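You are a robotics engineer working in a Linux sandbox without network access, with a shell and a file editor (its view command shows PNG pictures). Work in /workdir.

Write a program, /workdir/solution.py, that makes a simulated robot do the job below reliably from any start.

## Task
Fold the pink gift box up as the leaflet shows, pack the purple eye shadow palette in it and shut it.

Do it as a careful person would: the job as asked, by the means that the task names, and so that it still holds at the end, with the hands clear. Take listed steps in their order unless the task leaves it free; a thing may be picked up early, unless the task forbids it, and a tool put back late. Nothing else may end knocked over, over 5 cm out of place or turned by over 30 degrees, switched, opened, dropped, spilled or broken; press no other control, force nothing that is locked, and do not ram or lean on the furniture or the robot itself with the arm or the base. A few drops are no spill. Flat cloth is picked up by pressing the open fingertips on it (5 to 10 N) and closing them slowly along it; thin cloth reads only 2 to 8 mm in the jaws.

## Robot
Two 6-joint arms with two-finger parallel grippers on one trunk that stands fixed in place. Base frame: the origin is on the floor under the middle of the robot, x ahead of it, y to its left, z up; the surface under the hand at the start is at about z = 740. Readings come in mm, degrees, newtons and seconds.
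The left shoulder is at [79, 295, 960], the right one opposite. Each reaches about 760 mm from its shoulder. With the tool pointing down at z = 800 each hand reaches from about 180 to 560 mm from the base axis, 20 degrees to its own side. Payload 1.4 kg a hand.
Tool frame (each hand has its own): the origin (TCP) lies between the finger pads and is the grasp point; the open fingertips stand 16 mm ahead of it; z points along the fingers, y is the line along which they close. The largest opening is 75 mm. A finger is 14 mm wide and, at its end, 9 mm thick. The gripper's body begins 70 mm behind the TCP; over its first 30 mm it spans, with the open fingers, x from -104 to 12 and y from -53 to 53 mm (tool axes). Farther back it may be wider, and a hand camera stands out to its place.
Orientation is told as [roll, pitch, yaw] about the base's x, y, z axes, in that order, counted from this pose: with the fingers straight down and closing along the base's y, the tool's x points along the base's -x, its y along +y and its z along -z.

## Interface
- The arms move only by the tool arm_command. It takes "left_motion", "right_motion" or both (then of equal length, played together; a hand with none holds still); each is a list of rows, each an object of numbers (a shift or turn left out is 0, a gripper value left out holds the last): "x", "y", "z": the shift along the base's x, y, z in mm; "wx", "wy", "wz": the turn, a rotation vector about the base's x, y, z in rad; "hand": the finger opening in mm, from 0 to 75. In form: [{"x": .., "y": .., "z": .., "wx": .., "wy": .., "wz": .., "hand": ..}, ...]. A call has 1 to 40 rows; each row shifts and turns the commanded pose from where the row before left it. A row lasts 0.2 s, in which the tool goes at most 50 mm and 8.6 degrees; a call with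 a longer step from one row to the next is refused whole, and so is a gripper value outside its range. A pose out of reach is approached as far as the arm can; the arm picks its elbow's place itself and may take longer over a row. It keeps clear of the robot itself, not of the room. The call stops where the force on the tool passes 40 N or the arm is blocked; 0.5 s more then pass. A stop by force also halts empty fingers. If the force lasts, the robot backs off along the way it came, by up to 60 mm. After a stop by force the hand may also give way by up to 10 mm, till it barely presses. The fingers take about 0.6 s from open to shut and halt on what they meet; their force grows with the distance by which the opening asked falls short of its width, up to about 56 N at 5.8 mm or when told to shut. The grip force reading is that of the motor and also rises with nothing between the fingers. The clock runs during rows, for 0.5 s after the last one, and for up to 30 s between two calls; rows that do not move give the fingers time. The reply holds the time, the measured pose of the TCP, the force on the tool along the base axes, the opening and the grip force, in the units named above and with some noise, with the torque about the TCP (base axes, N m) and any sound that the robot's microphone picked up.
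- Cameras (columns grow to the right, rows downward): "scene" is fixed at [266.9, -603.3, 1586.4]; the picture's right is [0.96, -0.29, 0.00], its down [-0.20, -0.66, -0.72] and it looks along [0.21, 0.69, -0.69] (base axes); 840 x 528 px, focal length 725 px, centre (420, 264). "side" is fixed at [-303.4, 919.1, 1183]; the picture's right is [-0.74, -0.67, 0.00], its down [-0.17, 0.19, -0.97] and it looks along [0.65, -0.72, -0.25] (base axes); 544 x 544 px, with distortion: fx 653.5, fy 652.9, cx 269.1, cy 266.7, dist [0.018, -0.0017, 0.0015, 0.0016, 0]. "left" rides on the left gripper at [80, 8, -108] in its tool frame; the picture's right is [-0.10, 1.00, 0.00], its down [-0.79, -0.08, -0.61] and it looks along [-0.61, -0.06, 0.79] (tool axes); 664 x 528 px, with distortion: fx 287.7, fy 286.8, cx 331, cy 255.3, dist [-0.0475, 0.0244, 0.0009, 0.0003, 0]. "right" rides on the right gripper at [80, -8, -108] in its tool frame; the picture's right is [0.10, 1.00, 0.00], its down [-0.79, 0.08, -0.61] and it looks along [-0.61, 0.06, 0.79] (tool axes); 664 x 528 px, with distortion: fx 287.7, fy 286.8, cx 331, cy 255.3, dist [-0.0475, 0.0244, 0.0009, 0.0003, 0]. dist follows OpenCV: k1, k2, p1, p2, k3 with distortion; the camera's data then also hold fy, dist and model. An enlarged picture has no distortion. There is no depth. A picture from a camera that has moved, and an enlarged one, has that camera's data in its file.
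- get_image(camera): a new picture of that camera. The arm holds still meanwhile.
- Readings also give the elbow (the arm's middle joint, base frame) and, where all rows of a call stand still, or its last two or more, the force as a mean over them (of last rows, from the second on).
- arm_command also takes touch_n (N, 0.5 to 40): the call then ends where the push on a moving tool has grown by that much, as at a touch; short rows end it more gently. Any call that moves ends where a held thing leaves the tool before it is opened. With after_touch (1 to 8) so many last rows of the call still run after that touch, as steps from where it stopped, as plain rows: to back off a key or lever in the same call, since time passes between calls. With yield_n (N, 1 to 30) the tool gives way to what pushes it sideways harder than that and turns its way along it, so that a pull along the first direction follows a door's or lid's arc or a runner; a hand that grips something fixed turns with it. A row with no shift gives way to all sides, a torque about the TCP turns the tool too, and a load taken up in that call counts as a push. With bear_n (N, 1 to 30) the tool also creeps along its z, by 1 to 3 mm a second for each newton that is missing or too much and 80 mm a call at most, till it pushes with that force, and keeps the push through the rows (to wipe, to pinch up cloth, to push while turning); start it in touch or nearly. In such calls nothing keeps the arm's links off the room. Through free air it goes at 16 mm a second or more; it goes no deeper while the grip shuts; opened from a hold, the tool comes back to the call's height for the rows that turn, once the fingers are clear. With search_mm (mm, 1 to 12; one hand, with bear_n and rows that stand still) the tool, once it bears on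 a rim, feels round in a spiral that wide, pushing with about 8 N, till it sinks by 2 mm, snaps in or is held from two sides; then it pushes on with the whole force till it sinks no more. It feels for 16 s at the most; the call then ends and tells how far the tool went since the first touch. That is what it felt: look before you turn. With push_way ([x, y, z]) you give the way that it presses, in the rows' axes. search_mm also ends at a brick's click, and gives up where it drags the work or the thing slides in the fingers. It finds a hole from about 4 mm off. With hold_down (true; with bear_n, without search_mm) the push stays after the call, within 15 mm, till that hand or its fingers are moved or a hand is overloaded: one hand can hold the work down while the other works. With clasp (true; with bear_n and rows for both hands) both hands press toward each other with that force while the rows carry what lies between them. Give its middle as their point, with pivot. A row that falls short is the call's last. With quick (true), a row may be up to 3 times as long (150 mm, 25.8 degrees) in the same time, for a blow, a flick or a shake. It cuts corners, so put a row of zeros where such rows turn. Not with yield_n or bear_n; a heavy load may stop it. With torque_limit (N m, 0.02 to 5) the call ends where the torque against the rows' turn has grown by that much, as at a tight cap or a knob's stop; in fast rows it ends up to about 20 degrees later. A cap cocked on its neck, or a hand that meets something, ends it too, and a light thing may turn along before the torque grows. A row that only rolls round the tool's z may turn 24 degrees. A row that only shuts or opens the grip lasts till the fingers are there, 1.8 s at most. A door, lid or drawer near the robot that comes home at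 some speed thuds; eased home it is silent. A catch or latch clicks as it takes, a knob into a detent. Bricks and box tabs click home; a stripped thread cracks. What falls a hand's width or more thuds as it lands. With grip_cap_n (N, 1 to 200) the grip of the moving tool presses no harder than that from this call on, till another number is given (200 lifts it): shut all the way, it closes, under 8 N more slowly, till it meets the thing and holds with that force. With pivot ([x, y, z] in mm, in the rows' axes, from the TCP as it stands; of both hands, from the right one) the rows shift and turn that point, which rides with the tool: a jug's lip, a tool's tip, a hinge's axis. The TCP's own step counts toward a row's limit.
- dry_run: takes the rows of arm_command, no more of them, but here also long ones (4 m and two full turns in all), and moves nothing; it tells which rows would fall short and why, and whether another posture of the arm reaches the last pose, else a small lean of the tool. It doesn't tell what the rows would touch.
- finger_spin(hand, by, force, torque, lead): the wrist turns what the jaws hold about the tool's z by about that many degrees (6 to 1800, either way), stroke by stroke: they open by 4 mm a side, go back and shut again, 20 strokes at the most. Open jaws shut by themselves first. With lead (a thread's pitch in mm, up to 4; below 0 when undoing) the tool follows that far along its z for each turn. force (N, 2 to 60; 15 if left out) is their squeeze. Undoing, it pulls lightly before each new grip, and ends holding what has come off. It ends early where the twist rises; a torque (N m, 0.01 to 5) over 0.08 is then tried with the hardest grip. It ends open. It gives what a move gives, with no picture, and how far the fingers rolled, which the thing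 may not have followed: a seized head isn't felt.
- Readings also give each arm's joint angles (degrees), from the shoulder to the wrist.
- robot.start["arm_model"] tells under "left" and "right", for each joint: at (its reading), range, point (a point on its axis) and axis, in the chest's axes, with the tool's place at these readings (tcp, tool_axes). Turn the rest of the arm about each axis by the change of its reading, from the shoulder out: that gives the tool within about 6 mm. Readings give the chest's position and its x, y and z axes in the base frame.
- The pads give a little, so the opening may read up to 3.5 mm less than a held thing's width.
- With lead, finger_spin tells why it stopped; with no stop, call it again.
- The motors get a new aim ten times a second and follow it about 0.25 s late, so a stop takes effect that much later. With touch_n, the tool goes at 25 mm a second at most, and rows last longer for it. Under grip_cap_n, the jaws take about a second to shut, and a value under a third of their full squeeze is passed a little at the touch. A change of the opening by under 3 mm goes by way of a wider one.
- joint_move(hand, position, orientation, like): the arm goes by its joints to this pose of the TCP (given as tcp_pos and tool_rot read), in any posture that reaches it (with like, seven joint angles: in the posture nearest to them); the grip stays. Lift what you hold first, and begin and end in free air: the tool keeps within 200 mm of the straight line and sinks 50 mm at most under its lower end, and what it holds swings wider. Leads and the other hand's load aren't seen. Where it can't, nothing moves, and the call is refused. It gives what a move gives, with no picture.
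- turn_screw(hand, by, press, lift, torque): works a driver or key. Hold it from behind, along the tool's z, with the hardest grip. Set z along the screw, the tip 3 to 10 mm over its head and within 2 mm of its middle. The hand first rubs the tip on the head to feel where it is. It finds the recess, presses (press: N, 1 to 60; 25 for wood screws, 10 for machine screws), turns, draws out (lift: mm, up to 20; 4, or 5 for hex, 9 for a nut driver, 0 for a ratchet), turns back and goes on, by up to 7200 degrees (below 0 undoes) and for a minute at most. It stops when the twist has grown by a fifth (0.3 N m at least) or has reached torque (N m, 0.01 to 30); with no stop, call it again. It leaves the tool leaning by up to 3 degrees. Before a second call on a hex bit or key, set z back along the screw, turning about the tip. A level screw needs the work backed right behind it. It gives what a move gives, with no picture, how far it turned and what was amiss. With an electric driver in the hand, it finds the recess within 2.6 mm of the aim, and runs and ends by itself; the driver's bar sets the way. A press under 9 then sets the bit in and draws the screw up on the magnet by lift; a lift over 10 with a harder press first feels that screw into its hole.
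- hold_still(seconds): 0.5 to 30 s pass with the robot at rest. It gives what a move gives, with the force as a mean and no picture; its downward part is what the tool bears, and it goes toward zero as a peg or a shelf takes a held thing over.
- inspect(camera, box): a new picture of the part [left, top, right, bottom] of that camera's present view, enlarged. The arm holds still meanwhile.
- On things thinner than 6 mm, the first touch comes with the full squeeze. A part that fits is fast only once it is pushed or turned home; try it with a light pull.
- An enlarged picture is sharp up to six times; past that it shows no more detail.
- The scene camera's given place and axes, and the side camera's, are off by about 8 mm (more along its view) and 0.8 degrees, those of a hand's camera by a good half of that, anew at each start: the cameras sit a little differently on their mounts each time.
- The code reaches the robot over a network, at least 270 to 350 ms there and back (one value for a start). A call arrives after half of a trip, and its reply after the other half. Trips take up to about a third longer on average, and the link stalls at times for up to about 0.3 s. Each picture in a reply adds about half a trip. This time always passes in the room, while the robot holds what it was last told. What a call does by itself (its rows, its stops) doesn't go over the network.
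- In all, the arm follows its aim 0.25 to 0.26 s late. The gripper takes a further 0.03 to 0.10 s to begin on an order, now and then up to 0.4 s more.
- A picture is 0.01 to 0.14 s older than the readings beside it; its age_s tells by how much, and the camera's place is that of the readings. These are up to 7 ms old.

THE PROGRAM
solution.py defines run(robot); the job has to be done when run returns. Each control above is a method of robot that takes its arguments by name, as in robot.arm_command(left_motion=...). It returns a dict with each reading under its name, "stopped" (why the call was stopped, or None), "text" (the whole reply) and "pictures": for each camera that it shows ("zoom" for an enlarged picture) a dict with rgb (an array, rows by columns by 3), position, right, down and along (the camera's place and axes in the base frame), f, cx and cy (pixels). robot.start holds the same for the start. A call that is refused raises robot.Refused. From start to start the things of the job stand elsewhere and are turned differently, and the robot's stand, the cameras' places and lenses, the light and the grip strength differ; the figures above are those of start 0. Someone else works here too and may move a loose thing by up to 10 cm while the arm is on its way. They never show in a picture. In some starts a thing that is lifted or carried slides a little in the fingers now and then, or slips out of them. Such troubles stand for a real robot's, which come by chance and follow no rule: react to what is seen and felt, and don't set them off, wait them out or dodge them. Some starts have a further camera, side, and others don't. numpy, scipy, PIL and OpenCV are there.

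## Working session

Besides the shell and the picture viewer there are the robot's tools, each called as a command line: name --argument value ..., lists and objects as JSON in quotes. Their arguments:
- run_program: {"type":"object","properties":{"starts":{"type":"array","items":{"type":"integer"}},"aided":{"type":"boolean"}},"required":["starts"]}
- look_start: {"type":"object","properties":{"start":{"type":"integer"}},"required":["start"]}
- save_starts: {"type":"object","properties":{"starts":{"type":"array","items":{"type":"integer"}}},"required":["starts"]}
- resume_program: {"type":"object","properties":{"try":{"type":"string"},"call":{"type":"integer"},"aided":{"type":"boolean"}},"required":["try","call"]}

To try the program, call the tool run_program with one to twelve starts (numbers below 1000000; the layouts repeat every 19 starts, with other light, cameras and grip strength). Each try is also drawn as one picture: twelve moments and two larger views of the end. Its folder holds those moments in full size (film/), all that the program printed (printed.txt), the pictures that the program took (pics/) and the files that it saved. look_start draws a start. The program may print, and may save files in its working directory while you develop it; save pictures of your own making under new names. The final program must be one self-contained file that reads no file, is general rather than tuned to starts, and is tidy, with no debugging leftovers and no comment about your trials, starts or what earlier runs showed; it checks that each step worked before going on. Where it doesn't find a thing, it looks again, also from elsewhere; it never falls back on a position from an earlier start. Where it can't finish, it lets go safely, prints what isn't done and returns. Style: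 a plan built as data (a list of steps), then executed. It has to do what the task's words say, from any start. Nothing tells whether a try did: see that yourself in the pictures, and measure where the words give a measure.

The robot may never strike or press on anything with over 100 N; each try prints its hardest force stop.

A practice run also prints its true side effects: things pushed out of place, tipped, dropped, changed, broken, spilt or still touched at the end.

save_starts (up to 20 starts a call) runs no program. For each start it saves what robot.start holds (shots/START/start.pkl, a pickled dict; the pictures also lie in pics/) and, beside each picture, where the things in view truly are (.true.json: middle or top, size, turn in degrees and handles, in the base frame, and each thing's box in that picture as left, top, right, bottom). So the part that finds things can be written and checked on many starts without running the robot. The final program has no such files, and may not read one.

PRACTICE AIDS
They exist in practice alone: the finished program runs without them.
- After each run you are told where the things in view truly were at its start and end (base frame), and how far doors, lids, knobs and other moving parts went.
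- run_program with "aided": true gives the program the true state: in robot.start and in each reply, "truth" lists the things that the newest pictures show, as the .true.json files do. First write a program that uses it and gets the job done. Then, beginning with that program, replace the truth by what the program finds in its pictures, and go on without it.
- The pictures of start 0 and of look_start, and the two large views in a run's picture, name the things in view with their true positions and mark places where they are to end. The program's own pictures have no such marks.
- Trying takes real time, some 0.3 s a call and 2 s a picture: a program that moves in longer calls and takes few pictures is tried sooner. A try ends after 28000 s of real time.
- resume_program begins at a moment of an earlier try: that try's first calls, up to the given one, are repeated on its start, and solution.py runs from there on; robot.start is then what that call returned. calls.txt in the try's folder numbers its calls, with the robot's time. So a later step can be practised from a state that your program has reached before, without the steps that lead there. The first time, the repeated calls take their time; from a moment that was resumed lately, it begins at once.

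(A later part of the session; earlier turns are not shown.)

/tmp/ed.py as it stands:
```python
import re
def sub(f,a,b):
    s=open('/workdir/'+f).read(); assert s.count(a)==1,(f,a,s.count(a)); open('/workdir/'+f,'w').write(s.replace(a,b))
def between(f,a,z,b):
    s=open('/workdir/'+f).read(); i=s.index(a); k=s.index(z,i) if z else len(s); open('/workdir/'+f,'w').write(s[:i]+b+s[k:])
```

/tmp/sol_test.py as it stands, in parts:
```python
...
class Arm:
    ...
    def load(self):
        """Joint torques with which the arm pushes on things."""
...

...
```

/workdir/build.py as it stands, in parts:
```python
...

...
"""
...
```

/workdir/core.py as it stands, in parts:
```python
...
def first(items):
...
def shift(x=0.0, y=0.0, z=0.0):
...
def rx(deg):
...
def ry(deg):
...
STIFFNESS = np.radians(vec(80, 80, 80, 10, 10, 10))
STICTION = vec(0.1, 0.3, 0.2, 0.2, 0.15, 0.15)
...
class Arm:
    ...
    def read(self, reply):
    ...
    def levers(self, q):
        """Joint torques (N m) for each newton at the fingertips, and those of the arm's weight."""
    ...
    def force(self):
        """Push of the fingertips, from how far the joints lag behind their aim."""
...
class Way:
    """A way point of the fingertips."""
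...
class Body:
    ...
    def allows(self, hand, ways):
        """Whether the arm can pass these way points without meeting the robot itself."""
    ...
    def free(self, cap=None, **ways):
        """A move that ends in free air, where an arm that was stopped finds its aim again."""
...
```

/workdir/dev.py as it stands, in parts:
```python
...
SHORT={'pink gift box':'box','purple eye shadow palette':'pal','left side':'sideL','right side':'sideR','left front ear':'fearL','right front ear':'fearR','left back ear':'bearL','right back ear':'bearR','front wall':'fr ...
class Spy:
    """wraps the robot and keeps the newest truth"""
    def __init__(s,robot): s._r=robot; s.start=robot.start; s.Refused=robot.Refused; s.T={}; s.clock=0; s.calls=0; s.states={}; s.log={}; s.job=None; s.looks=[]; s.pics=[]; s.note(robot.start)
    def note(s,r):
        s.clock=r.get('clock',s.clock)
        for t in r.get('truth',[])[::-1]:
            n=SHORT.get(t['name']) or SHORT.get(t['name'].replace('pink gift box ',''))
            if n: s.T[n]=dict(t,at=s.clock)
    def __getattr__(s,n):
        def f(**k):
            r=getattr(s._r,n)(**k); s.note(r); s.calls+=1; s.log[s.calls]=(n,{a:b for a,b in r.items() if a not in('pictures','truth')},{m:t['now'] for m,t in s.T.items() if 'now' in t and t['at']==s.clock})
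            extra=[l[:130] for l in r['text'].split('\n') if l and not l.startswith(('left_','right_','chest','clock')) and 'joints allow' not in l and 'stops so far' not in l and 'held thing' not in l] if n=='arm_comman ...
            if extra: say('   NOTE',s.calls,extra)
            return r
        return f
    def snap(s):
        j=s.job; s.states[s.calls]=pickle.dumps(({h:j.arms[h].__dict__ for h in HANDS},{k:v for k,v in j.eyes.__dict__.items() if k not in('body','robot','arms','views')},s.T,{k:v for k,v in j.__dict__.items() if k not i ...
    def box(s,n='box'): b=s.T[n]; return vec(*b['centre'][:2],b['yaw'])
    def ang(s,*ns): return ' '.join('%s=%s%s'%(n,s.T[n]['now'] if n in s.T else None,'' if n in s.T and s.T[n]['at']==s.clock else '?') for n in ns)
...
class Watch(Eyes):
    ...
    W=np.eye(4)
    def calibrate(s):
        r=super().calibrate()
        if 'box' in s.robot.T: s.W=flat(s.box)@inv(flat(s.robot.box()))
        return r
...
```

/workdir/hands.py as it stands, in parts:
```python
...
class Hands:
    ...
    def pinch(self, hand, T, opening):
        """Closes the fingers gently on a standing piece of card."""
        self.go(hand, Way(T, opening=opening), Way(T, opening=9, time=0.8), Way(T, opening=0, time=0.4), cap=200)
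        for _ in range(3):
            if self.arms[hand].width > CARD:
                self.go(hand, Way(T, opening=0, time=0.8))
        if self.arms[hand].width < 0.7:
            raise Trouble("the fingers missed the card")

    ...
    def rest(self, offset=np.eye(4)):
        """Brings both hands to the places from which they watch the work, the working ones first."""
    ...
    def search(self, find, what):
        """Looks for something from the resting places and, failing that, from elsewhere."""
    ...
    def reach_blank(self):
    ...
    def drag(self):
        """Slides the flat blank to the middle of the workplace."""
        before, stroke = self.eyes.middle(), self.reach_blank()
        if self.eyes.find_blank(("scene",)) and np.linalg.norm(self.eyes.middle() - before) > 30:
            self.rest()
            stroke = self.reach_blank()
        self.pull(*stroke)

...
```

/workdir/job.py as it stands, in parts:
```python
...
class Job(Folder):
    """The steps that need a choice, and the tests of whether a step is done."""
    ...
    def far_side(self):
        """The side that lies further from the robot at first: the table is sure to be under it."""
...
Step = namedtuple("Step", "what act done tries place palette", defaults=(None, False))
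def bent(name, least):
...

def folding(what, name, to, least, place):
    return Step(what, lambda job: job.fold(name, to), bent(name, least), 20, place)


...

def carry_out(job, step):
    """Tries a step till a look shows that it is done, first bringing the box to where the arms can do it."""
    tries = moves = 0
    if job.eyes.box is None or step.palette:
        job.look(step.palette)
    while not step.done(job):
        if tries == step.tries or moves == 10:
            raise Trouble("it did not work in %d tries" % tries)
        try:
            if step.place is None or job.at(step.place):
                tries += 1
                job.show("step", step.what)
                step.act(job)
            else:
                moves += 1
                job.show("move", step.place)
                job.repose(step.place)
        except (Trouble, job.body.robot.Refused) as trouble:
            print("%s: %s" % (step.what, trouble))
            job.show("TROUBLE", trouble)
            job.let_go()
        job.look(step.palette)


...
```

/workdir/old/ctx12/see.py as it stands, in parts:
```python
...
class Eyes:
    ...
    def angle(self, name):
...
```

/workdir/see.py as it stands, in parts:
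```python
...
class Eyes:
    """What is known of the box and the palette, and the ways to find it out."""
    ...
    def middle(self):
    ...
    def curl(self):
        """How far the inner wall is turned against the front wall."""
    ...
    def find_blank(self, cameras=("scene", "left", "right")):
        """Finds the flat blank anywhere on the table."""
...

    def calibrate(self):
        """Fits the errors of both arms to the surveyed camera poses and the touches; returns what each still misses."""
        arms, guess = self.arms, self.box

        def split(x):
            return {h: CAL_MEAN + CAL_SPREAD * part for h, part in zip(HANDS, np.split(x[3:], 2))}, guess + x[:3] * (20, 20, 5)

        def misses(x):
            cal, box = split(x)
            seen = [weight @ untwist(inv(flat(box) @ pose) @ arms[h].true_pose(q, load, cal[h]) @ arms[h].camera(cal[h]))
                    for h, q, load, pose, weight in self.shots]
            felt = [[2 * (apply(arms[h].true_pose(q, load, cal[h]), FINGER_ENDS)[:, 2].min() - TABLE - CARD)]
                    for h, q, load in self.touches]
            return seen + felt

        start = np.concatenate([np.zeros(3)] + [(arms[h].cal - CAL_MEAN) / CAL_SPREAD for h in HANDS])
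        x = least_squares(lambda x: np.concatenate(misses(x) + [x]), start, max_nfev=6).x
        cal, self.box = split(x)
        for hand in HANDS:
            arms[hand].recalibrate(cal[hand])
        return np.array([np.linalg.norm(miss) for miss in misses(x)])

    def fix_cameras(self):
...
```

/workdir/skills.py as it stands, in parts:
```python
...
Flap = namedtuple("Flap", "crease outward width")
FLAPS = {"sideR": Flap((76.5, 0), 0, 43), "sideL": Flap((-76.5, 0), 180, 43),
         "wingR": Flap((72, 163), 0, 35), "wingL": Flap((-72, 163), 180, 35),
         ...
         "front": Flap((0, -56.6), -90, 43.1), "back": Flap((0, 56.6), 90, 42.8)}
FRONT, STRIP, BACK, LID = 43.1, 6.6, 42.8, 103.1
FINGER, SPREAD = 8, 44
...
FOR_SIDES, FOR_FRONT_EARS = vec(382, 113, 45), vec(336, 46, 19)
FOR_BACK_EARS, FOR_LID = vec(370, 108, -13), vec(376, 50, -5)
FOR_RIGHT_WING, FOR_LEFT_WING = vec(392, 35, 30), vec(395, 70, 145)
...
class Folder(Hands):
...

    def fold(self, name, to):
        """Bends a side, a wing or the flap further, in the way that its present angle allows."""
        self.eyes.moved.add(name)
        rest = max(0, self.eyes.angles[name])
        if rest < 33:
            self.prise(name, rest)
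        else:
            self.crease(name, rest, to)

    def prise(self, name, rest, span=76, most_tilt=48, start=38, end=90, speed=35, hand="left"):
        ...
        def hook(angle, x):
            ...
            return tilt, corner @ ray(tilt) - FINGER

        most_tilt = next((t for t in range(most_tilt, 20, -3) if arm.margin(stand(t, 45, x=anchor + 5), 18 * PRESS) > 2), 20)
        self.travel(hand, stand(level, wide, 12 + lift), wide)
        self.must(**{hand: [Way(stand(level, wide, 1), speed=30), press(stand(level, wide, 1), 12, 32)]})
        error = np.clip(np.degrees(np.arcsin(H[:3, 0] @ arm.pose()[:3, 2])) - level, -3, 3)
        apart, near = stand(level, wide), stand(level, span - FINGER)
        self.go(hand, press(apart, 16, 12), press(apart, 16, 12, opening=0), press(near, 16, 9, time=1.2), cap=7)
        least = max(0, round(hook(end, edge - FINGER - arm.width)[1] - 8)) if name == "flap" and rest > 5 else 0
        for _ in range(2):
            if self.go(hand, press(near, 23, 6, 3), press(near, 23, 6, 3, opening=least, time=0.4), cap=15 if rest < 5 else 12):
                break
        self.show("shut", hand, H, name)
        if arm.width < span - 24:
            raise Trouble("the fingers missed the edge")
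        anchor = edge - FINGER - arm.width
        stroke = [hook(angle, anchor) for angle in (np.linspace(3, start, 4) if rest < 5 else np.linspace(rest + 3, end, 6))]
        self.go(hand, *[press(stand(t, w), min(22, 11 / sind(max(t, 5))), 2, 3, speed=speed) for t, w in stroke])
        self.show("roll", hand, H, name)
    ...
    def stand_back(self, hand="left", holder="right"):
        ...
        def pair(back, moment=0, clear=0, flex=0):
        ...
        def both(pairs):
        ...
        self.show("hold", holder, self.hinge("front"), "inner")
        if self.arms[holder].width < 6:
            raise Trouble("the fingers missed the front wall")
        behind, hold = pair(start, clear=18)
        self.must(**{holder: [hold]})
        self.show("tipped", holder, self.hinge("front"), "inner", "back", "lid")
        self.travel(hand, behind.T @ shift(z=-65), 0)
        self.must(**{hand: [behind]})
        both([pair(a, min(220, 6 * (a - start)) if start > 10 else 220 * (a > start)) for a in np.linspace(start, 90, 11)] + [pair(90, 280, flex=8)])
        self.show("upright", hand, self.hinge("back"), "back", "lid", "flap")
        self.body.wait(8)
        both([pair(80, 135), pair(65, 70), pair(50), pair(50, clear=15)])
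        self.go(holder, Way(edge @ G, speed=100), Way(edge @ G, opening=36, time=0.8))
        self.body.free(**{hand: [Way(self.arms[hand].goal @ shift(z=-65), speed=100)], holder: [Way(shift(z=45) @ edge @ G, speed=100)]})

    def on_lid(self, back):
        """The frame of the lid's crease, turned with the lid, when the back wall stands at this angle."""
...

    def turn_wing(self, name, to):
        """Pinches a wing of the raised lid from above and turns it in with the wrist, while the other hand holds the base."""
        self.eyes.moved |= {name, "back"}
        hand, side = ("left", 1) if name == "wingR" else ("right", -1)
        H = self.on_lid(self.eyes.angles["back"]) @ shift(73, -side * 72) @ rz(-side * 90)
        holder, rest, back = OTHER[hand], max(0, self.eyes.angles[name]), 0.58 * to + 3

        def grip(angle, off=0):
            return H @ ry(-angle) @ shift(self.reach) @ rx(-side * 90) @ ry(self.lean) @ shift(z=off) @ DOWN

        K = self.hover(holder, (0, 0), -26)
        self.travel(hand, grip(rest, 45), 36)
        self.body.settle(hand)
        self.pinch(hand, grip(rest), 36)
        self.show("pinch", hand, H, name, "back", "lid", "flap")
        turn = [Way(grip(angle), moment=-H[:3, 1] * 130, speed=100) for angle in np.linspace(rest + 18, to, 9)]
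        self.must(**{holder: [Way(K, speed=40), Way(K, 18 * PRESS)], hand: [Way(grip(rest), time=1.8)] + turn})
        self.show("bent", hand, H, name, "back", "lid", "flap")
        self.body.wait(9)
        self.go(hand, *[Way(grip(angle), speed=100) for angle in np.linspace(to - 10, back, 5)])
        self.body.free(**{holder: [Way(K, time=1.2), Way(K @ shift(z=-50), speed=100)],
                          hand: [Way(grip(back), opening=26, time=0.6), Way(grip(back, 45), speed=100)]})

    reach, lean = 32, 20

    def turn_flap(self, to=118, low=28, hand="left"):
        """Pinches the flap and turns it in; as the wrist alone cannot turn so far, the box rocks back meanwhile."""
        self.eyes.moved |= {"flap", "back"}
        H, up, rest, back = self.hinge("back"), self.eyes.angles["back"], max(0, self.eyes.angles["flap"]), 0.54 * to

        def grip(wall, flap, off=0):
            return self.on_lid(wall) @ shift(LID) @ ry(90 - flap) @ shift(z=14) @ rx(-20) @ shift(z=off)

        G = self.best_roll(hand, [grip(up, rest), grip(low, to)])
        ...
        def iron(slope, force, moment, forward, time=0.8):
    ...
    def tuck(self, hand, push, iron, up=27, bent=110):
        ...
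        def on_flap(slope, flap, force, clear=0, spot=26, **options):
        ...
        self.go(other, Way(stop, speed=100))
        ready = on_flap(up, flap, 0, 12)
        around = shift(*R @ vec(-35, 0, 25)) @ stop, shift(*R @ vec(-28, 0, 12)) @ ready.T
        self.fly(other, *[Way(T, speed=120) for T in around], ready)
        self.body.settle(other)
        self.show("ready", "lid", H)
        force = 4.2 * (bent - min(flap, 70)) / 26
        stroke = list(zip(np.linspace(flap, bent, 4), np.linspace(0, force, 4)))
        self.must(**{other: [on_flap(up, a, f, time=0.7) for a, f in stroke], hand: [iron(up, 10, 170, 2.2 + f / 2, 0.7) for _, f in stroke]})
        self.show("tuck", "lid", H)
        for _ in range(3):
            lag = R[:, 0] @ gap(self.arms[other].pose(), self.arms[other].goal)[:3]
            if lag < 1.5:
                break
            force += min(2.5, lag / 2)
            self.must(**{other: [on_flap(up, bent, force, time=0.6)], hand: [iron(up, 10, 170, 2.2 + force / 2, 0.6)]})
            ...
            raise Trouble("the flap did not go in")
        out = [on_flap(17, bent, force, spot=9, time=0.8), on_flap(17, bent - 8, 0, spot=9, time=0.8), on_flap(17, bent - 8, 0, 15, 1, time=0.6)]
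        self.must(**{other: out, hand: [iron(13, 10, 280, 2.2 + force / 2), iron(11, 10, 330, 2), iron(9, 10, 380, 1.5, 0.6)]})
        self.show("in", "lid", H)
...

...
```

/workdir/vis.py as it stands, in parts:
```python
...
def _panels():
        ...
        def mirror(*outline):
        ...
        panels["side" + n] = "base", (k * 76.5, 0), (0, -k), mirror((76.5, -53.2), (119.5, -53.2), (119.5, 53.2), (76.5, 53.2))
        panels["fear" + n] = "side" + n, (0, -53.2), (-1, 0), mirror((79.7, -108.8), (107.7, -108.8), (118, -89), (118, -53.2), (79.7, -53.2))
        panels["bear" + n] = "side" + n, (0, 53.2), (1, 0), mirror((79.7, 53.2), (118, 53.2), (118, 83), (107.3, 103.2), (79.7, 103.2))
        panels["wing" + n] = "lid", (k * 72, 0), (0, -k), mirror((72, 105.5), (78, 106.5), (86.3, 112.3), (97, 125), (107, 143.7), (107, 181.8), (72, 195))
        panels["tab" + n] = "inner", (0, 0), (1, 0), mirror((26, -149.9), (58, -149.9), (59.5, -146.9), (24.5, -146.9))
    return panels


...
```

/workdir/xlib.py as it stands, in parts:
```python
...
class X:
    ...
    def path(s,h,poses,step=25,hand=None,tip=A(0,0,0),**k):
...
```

View /tmp/m.png

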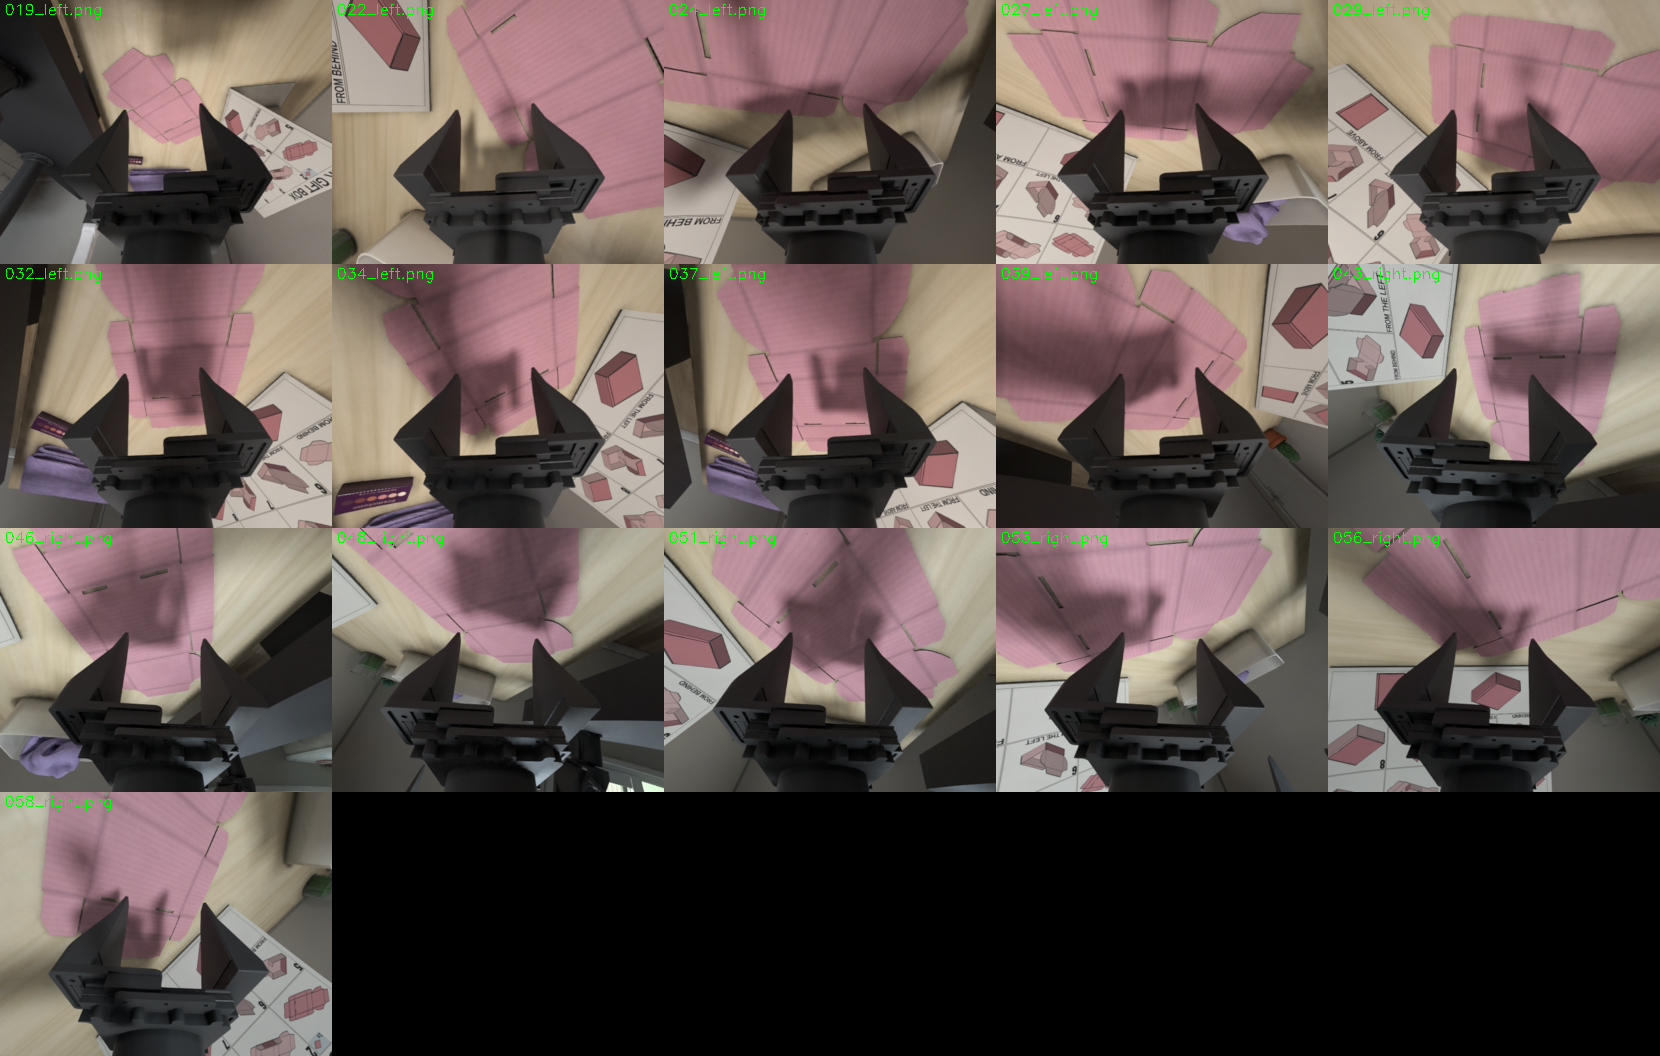

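```bash
cd /workdir && export OMP_NUM_THREADS=1 && cat > /tmp/c1.py <<'E'
import sys,pickle,types
sys.path.insert(0,'/workdir')
from job import *
np.set_printoptions(suppress=True,precision=1,linewidth=170)
S=pickle.load(open('/workdir/runs/060_start214/states.pkl','rb'))
for c in sorted(S)[:4]:
    a,e,T,j,_=pickle.loads(S[c])
    if not e['shots']: continue
    eyes=Eyes.__new__(Eyes); eyes.__dict__.update(e); eyes.arms={}
    for h in HANDS:
        arm=Arm.__new__(Arm); arm.__dict__.update(a[h]); eyes.arms[h]=arm
    print(c,len(eyes.shots),len(eyes.touches),[s[0][0] for s in eyes.shots])
    for k in range(3):
        m=eyes.calibrate(); print(m,eyes.box); 
        i=m[:len(eyes.shots)].argmax(); del eyes.shots[i]
E
python /tmp/c1.py
```

```text
53 16 0 ['l', 'l', 'l', 'l', 'l', 'l', 'l', 'l', 'r', 'r', 'r', 'r', 'r', 'r', 'r', 'r']
[1.8 1.6 1.5 2.  0.8 1.7 1.3 1.6 1.2 1.4 2.8 1.6 8.9 1.7 1.5 2.5] [380.8  89.5  39.2]
[1.8 1.6 1.5 2.  0.8 1.7 1.3 1.6 1.1 1.5 2.5 1.5 1.3 1.7 2.6] [380.6  89.3  39.1]
[1.8 1.6 1.5 2.  0.8 1.7 1.3 1.6 0.9 1.3 2.8 1.3 0.9 1. ] [380.4  89.4  39. ]
113 18 6 ['l', 'l', 'l', 'l', 'l', 'l', 'l', 'l', 'r', 'r', 'r', 'r', 'r', 'r', 'r', 'r', 'l', 'r']
[1.9 2.  1.4 1.8 1.1 1.7 0.6 2.2 0.8 1.2 0.4 1.4 6.8 2.2 1.4 2.2 1.8 0.5 0.2 0.3 0.1 0.2 0.5 0.2] [380.2  89.8  39.2]
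[1.9 2.  1.4 1.8 1.1 1.7 0.6 2.2 0.7 1.4 0.6 1.1 1.8 1.2 2.4 1.8 0.7 0.2 0.3 0.1 0.3 0.5 0.1] [380.1  89.8  39.2]
[1.9 2.  1.4 1.8 1.1 1.7 0.6 2.2 0.5 1.3 0.7 1.  1.4 0.6 1.8 0.9 0.2 0.3 0.1 0.3 0.5 0.1] [380.1  89.9  39.1]
```

```bash
cd /workdir && export OMP_NUM_THREADS=1 && grep -n 'hinge("\(flap\|wing\)\|FLAPS\|\.fold(\|\.prise(\|\.crease(\|\.bias\|\.force()\|\.wrench()' core.py hands.py skills.py job.py see.py && cat > /tmp/e20.py <<'E'
exec(open('/tmp/ed.py').read())
sub('hands.py','''        """Slides the flat blank to the middle of the workplace."""
        before, stroke = self.eyes.middle(), self.reach_blank()
        if self.eyes.find_blank(("scene",)) and np.linalg.norm(self.eyes.middle() - before) > 30:
            self.rest()
''','''        """Slides the flat blank to the middle of the workplace; if it seems to have moved meanwhile, looks anew first."""
        before, stroke = self.eyes.middle(), self.reach_blank()
        if self.eyes.find_blank(("scene",)) and np.linalg.norm(self.eyes.middle() - before) > 30:
            self.search(self.eyes.find_blank, "the box")
''')
sub('see.py','''    def calibrate(self):
        """Fits the errors of both arms to the surveyed camera poses and the touches; returns what each still misses."""
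''','''    def calibrate(self, may_drop=True):
        """Fits the errors of both arms to the touches and the surveyed camera poses, bar an odd one; returns what each misses."""
''')
sub('see.py','''        return np.array([np.linalg.norm(miss) for miss in misses(x)])
''','''        missed = np.array([np.linalg.norm(miss) for miss in misses(x)])
        worst = missed[:len(self.shots)].argmax()
        if may_drop and missed[worst] > 5:
            del self.shots[worst]
            return self.calibrate(False)
        return missed
''')
sub('dev.py','''    def calibrate(s):
        r=super().calibrate()''','''    def calibrate(s,*a):
        r=super().calibrate(*a)''')
between('skills.py','FLAPS = {','FRONT, STRIP','''FLAPS = {"sideR": Flap((76.5, 0), 0, 43), "sideL": Flap((-76.5, 0), 180, 43), "inner": Flap((0, -103), -90, 44),
         "front": Flap((0, -56.6), -90, 43.1), "back": Flap((0, 56.6), 90, 42.8)}
''')
sub('skills.py','''    def fold(self, name, to):
        """Bends a side, a wing or the flap further, in the way that its present angle allows."""''','''    def fold_side(self, name, to=153):
        """Bends a side further, in the way that its present angle allows."""''')
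sub('skills.py','''        least = max(0, round(hook(end, edge - FINGER - arm.width)[1] - 8)) if name == "flap" and rest > 5 else 0
''','')
sub('skills.py','opening=least, time=0.4)','opening=0, time=0.4)')
sub('skills.py','''        both([pair(a, min(220, 6 * (a - start)) if start > 10 else 220 * (a > start)) for a in np.linspace(start, 90, 11)] + [pair(90, 280, flex=8)])
''','''        stiffness = 6 if start > 10 else 220
        both([pair(a, min(220, stiffness * (a - start))) for a in np.linspace(start, 90, 11)] + [pair(90, 280, flex=8)])
''')
sub('skills.py','''        self.body.free(**{hand: [Way(self.arms[hand].goal @ shift(z=-65), speed=100)], holder: [Way(shift(z=45) @ edge @ G, speed=100)]})
''','''        self.body.free(**{hand: [Way(self.arms[hand].goal @ shift(z=-65), speed=100)],
                          holder: [Way(shift(z=45) @ edge @ G, speed=100)]})
''')
sub('skills.py','def turn_wing(self, name, to):','def turn_wing(self, name, to=157):')
sub('skills.py','shift(self.reach) @ rx(-side * 90) @ ry(self.lean)','shift(32) @ rx(-side * 90) @ ry(20)')
sub('skills.py','''    reach, lean = 32, 20

''','')
between('job.py','def folding(','def carry_out','''def bending(what, act, name, least, tries, place, **options):
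    """A step that bends one part till it stays at the least angle."""
    return Step(what, lambda job: act(job, name, **options), bent(name, least), tries, place)


PLAN = [
    Step("slide the blank to the middle", Job.drag, Job.centred, 6),
    Step("measure the arms", Job.measure, lambda job: job.measured, 3),
    Step("put the palette aside", Job.park_palette, Job.palette_clear, 6, palette=True),
    Step("fold the first side up", lambda job: job.fold_side(job.far_side()), lambda job: bent(job.far_side(), 76)(job), 20),
    bending("fold the left side up", Job.fold_side, "sideL", 76, 20, FOR_SIDES),
    bending("fold the right side up", Job.fold_side, "sideR", 76, 20, FOR_SIDES),
    bending("turn the left front ear in", Job.turn_ear, "fearL", 70, 4, FOR_FRONT_EARS, to=135),
    bending("turn the right front ear in", Job.turn_ear, "fearR", 70, 4, FOR_FRONT_EARS, to=135),
    bending("turn the left back ear in", Job.turn_ear, "bearL", 84, 4, FOR_BACK_EARS, to=156),
    bending("turn the right back ear in", Job.turn_ear, "bearR", 84, 4, FOR_BACK_EARS, to=156),
    Step("lift the inner wall", Job.lift_inner, lambda job: job.eyes.curl() >= 11, 12, FOR_BACK_EARS),
    Step("raise the front wall", Job.shovel, bent("front", 28), 3, FOR_BACK_EARS),
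    Step("crease the top of the front wall", Job.nip, lambda job: job.eyes.curl() >= 48, 3, FOR_LID),
    Step("roll the front wall over the ears and click it home", Job.lock_front, Job.front_locked, 18, FOR_LID),
    Step("stand the back wall up", Job.stand_back, bent("back", 42), 5, FOR_LID),
    bending("fold the right wing in", Job.turn_wing, "wingR", 86, 5, FOR_RIGHT_WING),
    bending("fold the left wing in", Job.turn_wing, "wingL", 86, 5, FOR_LEFT_WING),
    Step("fold the flap in", Job.turn_flap, bent("flap", 56), 5, FOR_LID),
    Step("pack the palette", Job.pack, Job.packed, 6, palette=True),
    Step("shut the lid", Job.shut_lid, Job.shut, 4),
]


''')
E
python /tmp/e20.py && python build.py /tmp/v3.py && python -m pyflakes /tmp/v3.py 2>&1 | head; awk 'length>135' /tmp/v3.py | wc -l; grep -n "def force\|def wrench" /tmp/v3.py; diff <(sed -n '/^class Arm/,/^class Trouble/p' old/sol_v2.py) <(sed -n '/^class Arm/,/^class Trouble/p' /tmp/v3.py)
```

```text
core.py:135:        self.bias = np.zeros(6)
core.py:155:        self.aim_q = self.aim_q + share * (self.q + self.drag + self.bias - self.aim_q)
core.py:208:        lag = self.aim_q - self.bias - self.q
core.py:241:        return np.linalg.lstsq(J * w[:, None], (self.aim_q - self.bias - self.q) * STIFFNESS * w, rcond=None)[0]
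core.py:244:        return np.linalg.solve(self.levers(self.q)[0], (self.aim_q - self.bias - self.q) * STIFFNESS)
core.py:292:            want = want + drag + arm.bias
core.py:345:            keep, arm.bias = arm.bias, arm.bias + miss
core.py:347:            arm.bias = keep
skills.py:4:FLAPS = {"sideR": Flap((76.5, 0), 0, 43), "sideL": Flap((-76.5, 0), 180, 43),
skills.py:25:        return self.eyes.base() @ shift(*FLAPS[name].crease, FACE) @ rz(FLAPS[name].outward)
skills.py:32:            self.prise(name, rest)
skills.py:34:            self.crease(name, rest, to)
skills.py:38:        arm, H, width = self.arms[hand], self.hinge(name), FLAPS[name].width
skills.py:77:        H, width = self.hinge(name), FLAPS[name].width
skills.py:131:        self.prise("inner", max(0, self.eyes.curl()), span=73, most_tilt=27, start=48, end=52, speed=30)
job.py:102:    return Step(what, lambda job: job.fold(name, to), bent(name, least), 20, place)
job.py:113:    Step("fold the first side up", lambda job: job.fold(job.far_side(), 153), lambda job: bent(job.far_side(), 76)(job), 20),
1844 lines
python3.13: No module named pyflakes
4
243:    def force(self):
249:    def wrench(self):
```

```bash
cd /workdir && export OMP_NUM_THREADS=1 && cat > /tmp/e21.py <<'E'
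exec(open('/tmp/ed.py').read())
between('core.py','\n    def force(self):','\n\nclass Trouble','')
sub('dev.py','''class Spy:''','''def _force(self):
    J = self.levers(self.q)[0][:, :3]; w = 1 / (STICTION * STIFFNESS + 0.03)
    return np.linalg.lstsq(J * w[:, None], (self.aim_q - self.bias - self.q) * STIFFNESS * w, rcond=None)[0]
Arm.force=_force
class Spy:''')
E
python /tmp/e21.py && python build.py /tmp/v3.py && cat > /tmp/unused.py <<'E'
import ast,re,sys,builtins
src=open(sys.argv[1]).read(); t=ast.parse(src)
defs=set()
for n in ast.walk(t):
    if isinstance(n,(ast.FunctionDef,ast.ClassDef)): defs.add(n.name)
    if isinstance(n,ast.Name) and isinstance(n.ctx,ast.Store): defs.add(n.id)
    if isinstance(n,ast.Attribute) and isinstance(n.ctx,ast.Store): defs.add(n.attr)
    if isinstance(n,ast.arg): defs.add(n.arg)
    if isinstance(n,ast.alias): defs.add((n.asname or n.name).split('.')[0])
used={n.id for n in ast.walk(t) if isinstance(n,ast.Name) and isinstance(n.ctx,ast.Load)}|{n.attr for n in ast.walk(t) if isinstance(n,ast.Attribute) and isinstance(n.ctx,ast.Load)}
print('unused',sorted(defs-used))
print('undefined',sorted({n.id for n in ast.walk(t) if isinstance(n,ast.Name) and isinstance(n.ctx,ast.Load)}-defs-set(dir(builtins))))
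for f in ast.walk(t):
    if isinstance(f,ast.FunctionDef):
        st={n.id for n in ast.walk(f) if isinstance(n,ast.Name) and isinstance(n.ctx,ast.Store)}|{a.arg for a in f.args.args}
        ld={n.id for n in ast.walk(f) if isinstance(n,ast.Name) and isinstance(n.ctx,ast.Load)}
        if st-ld-{'_','self'}: print(f.name,st-ld-{'_','self'})
print([l[:60] for l in src.split('\n') if len(l)>135])
E
python /tmp/unused.py /tmp/v3.py; sed -n 232,248p /tmp/v3.py; time python /tmp/l2.py 2>&1 | tail -30
```

```text
1835 lines
unused ['_', 'run']
undefined ['trouble']
['        panels["fear" + n] = "side" + n, (0, -53.2), (-1, 0)', '        panels["wing" + n] = "lid", (k * 72, 0), (0, -k), mi', '        self.must(**{other: [on_flap(up, a, f, time=0.7) for', '        out = [on_flap(17, bent, force, spot=9, time=0.8), o']
        if q is None:
            return -99
        x, _, z = apply(T, HAND_BALLS[:, :3]).T
        room = np.hypot(np.maximum(x - STAND[0], 0), np.maximum(z - STAND[1], 0)) - HAND_BALLS[:, 3]
        x, _, z = apply(T, self.mount[:3, 3])
        return min((q - Q_LOW).min(), (Q_HIGH - q).min(), room.min() + 4, max(x - 160, z - 960))

    def row(self, before, after):
        d = gap(self.chain(before)[6] @ inv(TIP), self.chain(after)[6] @ inv(TIP))
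        return dict(zip(("x", "y", "z", "wx", "wy", "wz"), map(float, np.r_[d[:3], np.radians(d[3:])])))


class Trouble(Exception):
    pass


class Way:
3 step stand the back wall up
   5 hold [-3. -1. 19.] tilt 0 F [-0.  0. -1.] w 9.3 g 41 inner=90.1 top=90.1 front=90.0
   6 tipped [13. -1. 15.] tilt -45 F [ 1.  0. -2.] w 9.3 g 41 inner=90.1 back=-0.5 lid=-0.3 top=90.1 front=90.0
   9 upright [ -3.  -1. 107.] tilt -45 F [-2.  0. -1.] w 0.0 g 0 back=90.5 lid=7.0 flap=0.0
   LOOK t=48 [378.  50.  -5.] tilt 0 front=90 top=90 inner=90 back=50 lid=-0 wingR=-0 wingL=-0 flap=-0
16 move [392.  35.  30.]
   LOOK t=67 [391.  35.  30.] tilt 0 front=90 top=90 inner=90 back=50 lid=-0 wingR=-0 wingL=-0 flap=-0
26 step fold the right wing in
   32 pinch [31. -1.  0.] tilt -20 F [-0. -0. -0.] w 2.8 g 56 wingR=0.0 back=50.2 lid=-0.4 flap=-0.0
   NOTE 33 ['HIT flap-lbody 6.4']
   33 bent [-28.   4.   8.] tilt 19 F [ 1. -2.  1.] w 2.7 g 56 wingR=154.5 back=49.8 lid=-0.0 flap=-4.6
   LOOK t=104 [391.  34.  31.] tilt 0 front=90 top=90 inner=90 back=50 lid=-0 wingR=90 wingL=-0 flap=-0
39 move [395.  70. 145.]
   LOOK t=127 [395.  71. 145.] tilt 0 front=90 top=90 inner=90 back=50 lid=-0 wingR=90 wingL=-0 flap=-0
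50 step fold the left wing in
   56 pinch [32.  1.  0.] tilt -20 F [-0.  0. -0.] w 2.8 g 56 wingL=-0.0 back=50.4 lid=-0.2 flap=-0.0
   57 bent [-24.  -6.   6.] tilt 20 F [-2. -1.  2.] w 2.7 g 56 wingL=151.8 back=50.2 lid=-1.2 flap=-0.2
   LOOK t=162 [395.  63. 144.] tilt 0 front=90 top=90 inner=90 back=50 lid=-0 wingR=90 wingL=89 flap=-0
63 move [376.  50.  -5.]
   LOOK t=189 [377.  48.  -5.] tilt 0 front=90 top=90 inner=90 back=50 lid=-0 wingR=90 wingL=89 flap=-0
74 step fold the flap in
   76 pinch [101.  -0. 122.] tilt -37 F [-0.  0. -0.] w 2.8 g 56 flap=-0.2 back=50.4 lid=-0.3
   77 bent [118.  -1.  75.] tilt 51 F [-0.  1. -0.] w 2.8 g 55 flap=117.3 back=49.4 lid=2.3
   LOOK t=213 [378.  49.  -5.] tilt 0 front=90 top=90 inner=90 back=50 lid=-0 wingR=90 wingL=89 flap=68
The box is folded, the palette is in it and the lid is shut.
real	1m6.331s
user	1m5.619s
sys	0m0.163s
```

```bash
cd /workdir && export OMP_NUM_THREADS=1 && cat > /tmp/e22.py <<'E'
exec(open('/tmp/ed.py').read())
sub('vis.py','''        panels["fear" + n] = "side" + n, (0, -53.2), (-1, 0), mirror((79.7, -108.8), (107.7''','''        panels["fear" + n] = "side" + n, (0, -53.2), (-1, 0), mirror(
            (79.7, -108.8), (107.7''')
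sub('vis.py','''mirror((72, 105.5), (78''','''mirror(
            (72, 105.5), (78''')
sub('skills.py','''for a, f in stroke], hand: [iron(up, 10, 170''','''for a, f in stroke],
                     hand: [iron(up, 10, 170''')
sub('skills.py','''on_flap(17, bent - 8, 0, spot=9, time=0.8), on_flap(17, bent - 8, 0, 15''','''on_flap(17, bent - 8, 0, spot=9, time=0.8),
               on_flap(17, bent - 8, 0, 15''')
E
python /tmp/e22.py && python build.py && python /tmp/unused.py solution.py && cp solution.py old/sol_v3.py && mkdir -p old/v3 && cp core.py vis.py track.py see.py hands.py skills.py job.py dev.py old/v3/ && grep -n "#\|open(\|pickle\|truth\|show" solution.py; diff old/sol_v2.py solution.py | grep -c '^[<>]'; python -c "
import solution as s; print(len(s.PLAN)); [print(x.what,x.tries,x.place) for x in s.PLAN]"
```

```text
1839 lines
unused ['_', 'run']
undefined ['trouble']
[]
4:hands' cameras show that it is done. Lengths are in mm, angles in degrees, forces in newtons;
160:        """In free air the readings show what the motors aim at: corrects the reckoned aim by a share of its error."""
347:# ---- The box and how it looks in a picture ----
528:        shown = np.abs(far[1:3].min(0) - depth) < 3
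529:        outline = shown & ((hit[0] < 0) == (hit[1] < 0)) & ((hit[2] < 0) == (hit[3] < 0)) & ((hit[1] < 0) != (hit[2] < 0))
530:        border = inner & (hit >= 0).all(0) & shown & (hit[1] != hit[2]) & (np.abs(shade[0] - shade[3]) > 0.2)
573:# ---- Finding the box and the palette in pictures ----
734:    """What a wide picture shows of the palette and of the bare table, by colours measured against the table's."""
774:        """How much of a palette that lay in the box at this place shows purple."""
786:# ---- Looking ----
940:# ---- Moving the hands ----
1146:# ---- Folding and packing ----
1678:# ---- The plan ----
1805:    """Tries a step till a look shows that it is done, first bringing the box to where the arms can do it."""
194
20
slide the blank to the middle 6 None
measure the arms 3 None
put the palette aside 6 None
fold the first side up 20 None
fold the left side up 20 [382. 113.  45.]
fold the right side up 20 [382. 113.  45.]
turn the left front ear in 4 [336.  46.  19.]
turn the right front ear in 4 [336.  46.  19.]
turn the left back ear in 4 [370. 108. -13.]
turn the right back ear in 4 [370. 108. -13.]
lift the inner wall 12 [370. 108. -13.]
raise the front wall 3 [370. 108. -13.]
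crease the top of the front wall 3 [376.  50.  -5.]
roll the front wall over the ears and click it home 18 [376.  50.  -5.]
stand the back wall up 5 [376.  50.  -5.]
fold the right wing in 5 [392.  35.  30.]
fold the left wing in 5 [395.  70. 145.]
fold the flap in 5 [376.  50.  -5.]
pack the palette 6 None
shut the lid 4 None
```

run_program --starts '[215,216,217,218,219,220,221,222,223,224,225,231]' --aided false

```text
start 215: the program ran to its end; ended at 1539 s after 569 calls; force stops 0; side effects: none; picture: runs/061_start215/film.png
truly, at the start (base frame, mm): pink gift box middle [334.0, 159.0, 741.0], turned -1.0 degrees; purple eye shadow palette middle [238.0, -63.0, 749.0], turned -179.0 degrees; pink gift box inside top [334.0, 161.0, 743.0], turned -1.0 degrees; pink gift box back wall middle [334.0, 238.0, 741.0], turned to -0.0 degrees (shut 90.0, open 0.0); pink gift box lid middle [335.0, 311.0, 741.0], turned to -0.0 degrees (shut 90.0, open 0.0); pink gift box left back ear middle [237.0, 238.0, 741.0], turned to 0.0 degrees (shut 90.0, open 0.0); pink gift box left lid wing middle [248.0, 314.0, 741.0], turned to 0.0 degrees (shut 90.0, open 0.0); pink gift box inner wall middle [332.0, 32.0, 741.0], turned to 0.0 degrees (shut 90.0, open 0.0); pink gift box wall top middle [332.0, 56.0, 741.0], turned to -0.0 degrees (shut 90.0, open 0.0); pink gift box lid flap middle [336.0, 379.0, 741.0], turned to 0.0 degrees (shut 90.0, open 0.0); pink gift box left side middle [235.0, 160.0, 741.0], turned to -0.0 degrees (shut 90.0, open 0.0); pink gift box left front ear middle [235.0, 80.0, 741.0], turned to -0.0 degrees (shut 90.0, open 0.0); pink gift box front wall middle [333.0, 81.0, 741.0], turned to -0.0 degrees (shut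 90.0, open 0.0); pink gift box right lid wing middle [423.0, 312.0, 741.0], turned to 0.0 degrees (shut 90.0, open 0.0); pink gift box right back ear middle [432.0, 236.0, 741.0], turned to 0.0 degrees (shut 90.0, open 0.0); pink gift box right side middle [432.0, 158.0, 741.0], turned to -0.0 degrees (shut 90.0, open 0.0)
truly, at the end (base frame, mm): pink gift box middle [427.0, -54.0, 741.0], turned -7.0 degrees; purple eye shadow palette middle [401.0, -49.0, 752.0], turned -6.0 degrees; pink gift box inside top [427.0, -52.0, 743.0], turned -7.0 degrees; folded lilac t-shirt middle [369.0, -384.0, 769.0], turned -89.0 degrees; folded lilac t-shirt middle [386.0, -379.0, 749.0], turned -91.0 degrees; pink gift box wall top middle [421.0, -107.0, 785.0], turned to 87.4 degrees (shut 90.0, open 0.0); pink gift box left front ear middle [371.0, -102.0, 763.0], turned to 89.5 degrees (shut 90.0, open 0.0); pink gift box lid flap middle [433.0, -3.0, 882.0], turned to 62.5 degrees (shut 90.0, open 0.0); pink gift box front wall middle [420.0, -111.0, 763.0], turned to 89.3 degrees (shut 90.0, open 0.0); pink gift box inner wall middle [421.0, -104.0, 764.0], turned to 91.7 degrees (shut 90.0, open 0.0); pink gift box right front ear middle [470.0, -113.0, 763.0], turned to 89.5 degrees (shut 90.0, open 0.0); pink gift box left side middle [351.0, -45.0, 763.0], turned to 88.9 degrees (shut 90.0, open 0.0); pink gift box left lid wing middle [362.0, 14.0, 826.0], turned to 86.9 degrees (shut 90.0, open 0.0); lilac t-shirt middle [447.0, 598.0, 788.0]; white washing basket middle [425.0, 590.0, 785.0], turned -180.0 degrees; pink gift box lid middle [436.0, 21.0, 826.0], turned to 47.3 degrees (shut 90.0, open 0.0)
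truly, parts that move: pink gift box back wall turns from 90 (shut) to 0 (open) degrees: -0 at the start, -1.4 to 90.6 on the way, 72.7 at the end; pink gift box lid turns from 90 (shut) to 0 (open) degrees: -0 at the start, -0.5 to 81.4 on the way, 47.3 at the end; pink gift box left back ear turns from 90 (shut) to 0 (open) degrees: 0 at the start, -6.2 to 154.7 on the way, 89.1 at the end; pink gift box left lid wing turns from 90 (shut) to 0 (open) degrees: 0 at the start, -0.7 to 151.1 on the way, 86.9 at the end; pink gift box inner wall turns from 90 (shut) to 0 (open) degrees: 0 at the start, 0 to 109.4 on the way, 91.7 at the end; pink gift box wall top turns from 90 (shut) to 0 (open) degrees: -0 at the start, -0.3 to 97.5 on the way, 87.4 at the end; pink gift box lid flap turns from 90 (shut) to 0 (open) degrees: 0 at the start, -8.6 to 139.3 on the way, 62.5 at the end; pink gift box left side turns from 90 (shut) to 0 (open) degrees: -0 at the start, -0 to 137.4 on the way, 88.9 at the end
Stopped, because it did not work in 4 tries. Not done: shut the lid.

start 216: the program ran to its end; ended at 1257 s after 461 calls; force stops 0; side effects: none; picture: runs/061_start216/film.png
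truly, at the start (base frame, mm): pink gift box middle [373.0, 186.0, 741.0], turned -96.0 degrees; purple eye shadow palette middle [352.0, -36.0, 749.0], turned 166.0 degrees; pink gift box inside top [374.0, 186.0, 743.0], turned -96.0 degrees; pink gift box right front ear middle [283.0, 97.0, 741.0], turned to -0.0 degrees (shut 90.0, open 0.0); pink gift box right side middle [363.0, 88.0, 741.0], turned to -0.0 degrees (shut 90.0, open 0.0); pink gift box left front ear middle [303.0, 292.0, 741.0], turned to -0.0 degrees (shut 90.0, open 0.0); pink gift box wall top middle [270.0, 197.0, 741.0], turned to -0.0 degrees (shut 90.0, open 0.0); pink gift box front wall middle [295.0, 194.0, 741.0], turned to -0.0 degrees (shut 90.0, open 0.0); pink gift box inner wall middle [246.0, 199.0, 741.0], turned to 0.0 degrees (shut 90.0, open 0.0); pink gift box left side middle [383.0, 284.0, 741.0], turned to -0.0 degrees (shut 90.0, open 0.0); pink gift box right back ear middle [440.0, 81.0, 741.0], turned to 0.0 degrees (shut 90.0, open 0.0); folded lilac t-shirt middle [369.0, -284.0, 769.0], turned -89.0 degrees; pink gift box left back ear middle [460.0, 275.0, 741.0], turned to 0.0 degrees (shut 90.0, open 0.0); folded lilac t-shirt middle [386.0, -279.0, 749.0], turned -91.0 degrees; pink gift box back wall middle [451.0, 178.0, 741.0], turned to -0.0 degrees (shut 90.0, open 0.0); pink gift box right lid wing middle [517.0, 83.0, 741.0], turned to 0.0 degrees (shut 90.0, open 0.0)
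truly, at the end (base frame, mm): pink gift box middle [380.0, 37.0, 741.0], turned -5.0 degrees; purple eye shadow palette middle [371.0, 38.0, 752.0], turned 174.0 degrees; pink gift box inside top [380.0, 38.0, 743.0], turned -5.0 degrees; folded lilac t-shirt middle [369.0, -284.0, 769.0], turned -89.0 degrees; folded lilac t-shirt middle [386.0, -279.0, 749.0], turned -91.0 degrees; pink gift box left back ear middle [333.0, 95.0, 763.0], turned to 89.3 degrees (shut 90.0, open 0.0); pink gift box back wall middle [386.0, 94.0, 763.0], turned to 87.1 degrees (shut 90.0, open 0.0); pink gift box right back ear middle [437.0, 85.0, 763.0], turned to 89.3 degrees (shut 90.0, open 0.0); pink gift box wall top middle [375.0, -17.0, 785.0], turned to 89.5 degrees (shut 90.0, open 0.0); pink gift box lid middle [381.0, 44.0, 784.0], turned to 93.8 degrees (shut 90.0, open 0.0); pink gift box left lid wing middle [309.0, 48.0, 768.0], turned to 89.0 degrees (shut 90.0, open 0.0); pink gift box front wall middle [375.0, -20.0, 763.0], turned to 89.3 degrees (shut 90.0, open 0.0); pink gift box left front ear middle [326.0, -12.0, 763.0], turned to 89.5 degrees (shut 90.0, open 0.0); pink gift box inner wall middle [375.0, -13.0, 763.0], turned to 89.6 degrees (shut 90.0, open 0.0); pink gift box left side middle [304.0, 44.0, 763.0], turned to 89.3 degrees (shut 90.0, open 0.0); pink gift box lid flap middle [376.0, -8.0, 766.0], turned to 85.6 degrees (shut 90.0, open 0.0)
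truly, parts that move: pink gift box right front ear turns from 90 (shut) to 0 (open) degrees: -0 at the start, -4.4 to 132.6 on the way, 89.5 at the end; pink gift box right side turns from 90 (shut) to 0 (open) degrees: -0 at the start, -0 to 136.5 on the way, 89.7 at the end; pink gift box left front ear turns from 90 (shut) to 0 (open) degrees: -0 at the start, -7.9 to 134.2 on the way, 89.5 at the end; pink gift box wall top turns from 90 (shut) to 0 (open) degrees: -0 at the start, -0.1 to 97.2 on the way, 89.5 at the end; pink gift box front wall turns from 90 (shut) to 0 (open) degrees: -0 at the start, -0.7 to 90.8 on the way, 89.3 at the end; pink gift box inner wall turns from 90 (shut) to 0 (open) degrees: 0 at the start, 0 to 106.7 on the way, 89.6 at the end; pink gift box left side turns from 90 (shut) to 0 (open) degrees: -0 at the start, -0 to 138.2 on the way, 89.3 at the end; pink gift box right back ear turns from 90 (shut) to 0 (open) degrees: 0 at the start, -4.3 to 151.9 on the way, 89.3 at the end
The box is folded, the palette is in it and the lid is shut.

start 217: the program ran to its end; ended at 1348 s after 495 calls; force stops 0; side effects: none; picture: runs/061_start217/film.png
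truly, at the start (base frame, mm): pink gift box middle [503.0, 232.0, 741.0], turned -117.0 degrees; purple eye shadow palette middle [589.0, -35.0, 749.0], turned 179.0 degrees; pink gift box inside top [504.0, 231.0, 743.0], turned -117.0 degrees; pink gift box inner wall middle [389.0, 289.0, 741.0], turned to 0.0 degrees (shut 90.0, open 0.0); pink gift box wall top middle [411.0, 278.0, 741.0], turned to -0.0 degrees (shut 90.0, open 0.0); pink gift box front wall middle [433.0, 267.0, 741.0], turned to -0.0 degrees (shut 90.0, open 0.0); pink gift box right front ear middle [387.0, 181.0, 741.0], turned to -0.0 degrees (shut 90.0, open 0.0); folded lilac t-shirt middle [519.0, -334.0, 769.0], turned -89.0 degrees; pink gift box left front ear middle [475.0, 356.0, 741.0], turned to -0.0 degrees (shut 90.0, open 0.0); pink gift box right side middle [459.0, 144.0, 741.0], turned to -0.0 degrees (shut 90.0, open 0.0); folded lilac t-shirt middle [536.0, -329.0, 749.0], turned -91.0 degrees; pink gift box left side middle [547.0, 320.0, 741.0], turned to -0.0 degrees (shut 90.0, open 0.0); pink gift box back wall middle [573.0, 197.0, 741.0], turned to -0.0 degrees (shut 90.0, open 0.0); pink gift box right back ear middle [528.0, 110.0, 741.0], turned to 0.0 degrees (shut 90.0, open 0.0); pink gift box left back ear middle [616.0, 284.0, 741.0], turned to 0.0 degrees (shut 90.0, open 0.0); pink gift box lid middle [638.0, 164.0, 741.0], turned to -0.0 degrees (shut 90.0, open 0.0)
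truly, at the end (base frame, mm): pink gift box middle [385.0, 38.0, 741.0], turned -7.0 degrees; purple eye shadow palette middle [384.0, 40.0, 752.0], turned -6.0 degrees; pink gift box inside top [385.0, 40.0, 743.0], turned -7.0 degrees; folded lilac t-shirt middle [519.0, -334.0, 769.0], turned -89.0 degrees; pink gift box left back ear middle [339.0, 97.0, 763.0], turned to 89.3 degrees (shut 90.0, open 0.0); pink gift box back wall middle [391.0, 96.0, 763.0], turned to 87.1 degrees (shut 90.0, open 0.0); folded lilac t-shirt middle [536.0, -329.0, 749.0], turned -91.0 degrees; pink gift box right back ear middle [443.0, 85.0, 763.0], turned to 89.3 degrees (shut 90.0, open 0.0); pink gift box wall top middle [379.0, -15.0, 785.0], turned to 89.2 degrees (shut 90.0, open 0.0); pink gift box lid middle [386.0, 45.0, 783.0], turned to 94.3 degrees (shut 90.0, open 0.0); pink gift box left lid wing middle [314.0, 52.0, 768.0], turned to 89.2 degrees (shut 90.0, open 0.0); pink gift box front wall middle [378.0, -18.0, 763.0], turned to 89.3 degrees (shut 90.0, open 0.0); pink gift box left side middle [309.0, 47.0, 763.0], turned to 89.4 degrees (shut 90.0, open 0.0); pink gift box left front ear middle [329.0, -9.0, 763.0], turned to 89.5 degrees (shut 90.0, open 0.0); pink gift box inner wall middle [379.0, -11.0, 763.0], turned to 89.8 degrees (shut 90.0, open 0.0); pink gift box lid flap middle [380.0, -7.0, 765.0], turned to 85.2 degrees (shut 90.0, open 0.0)
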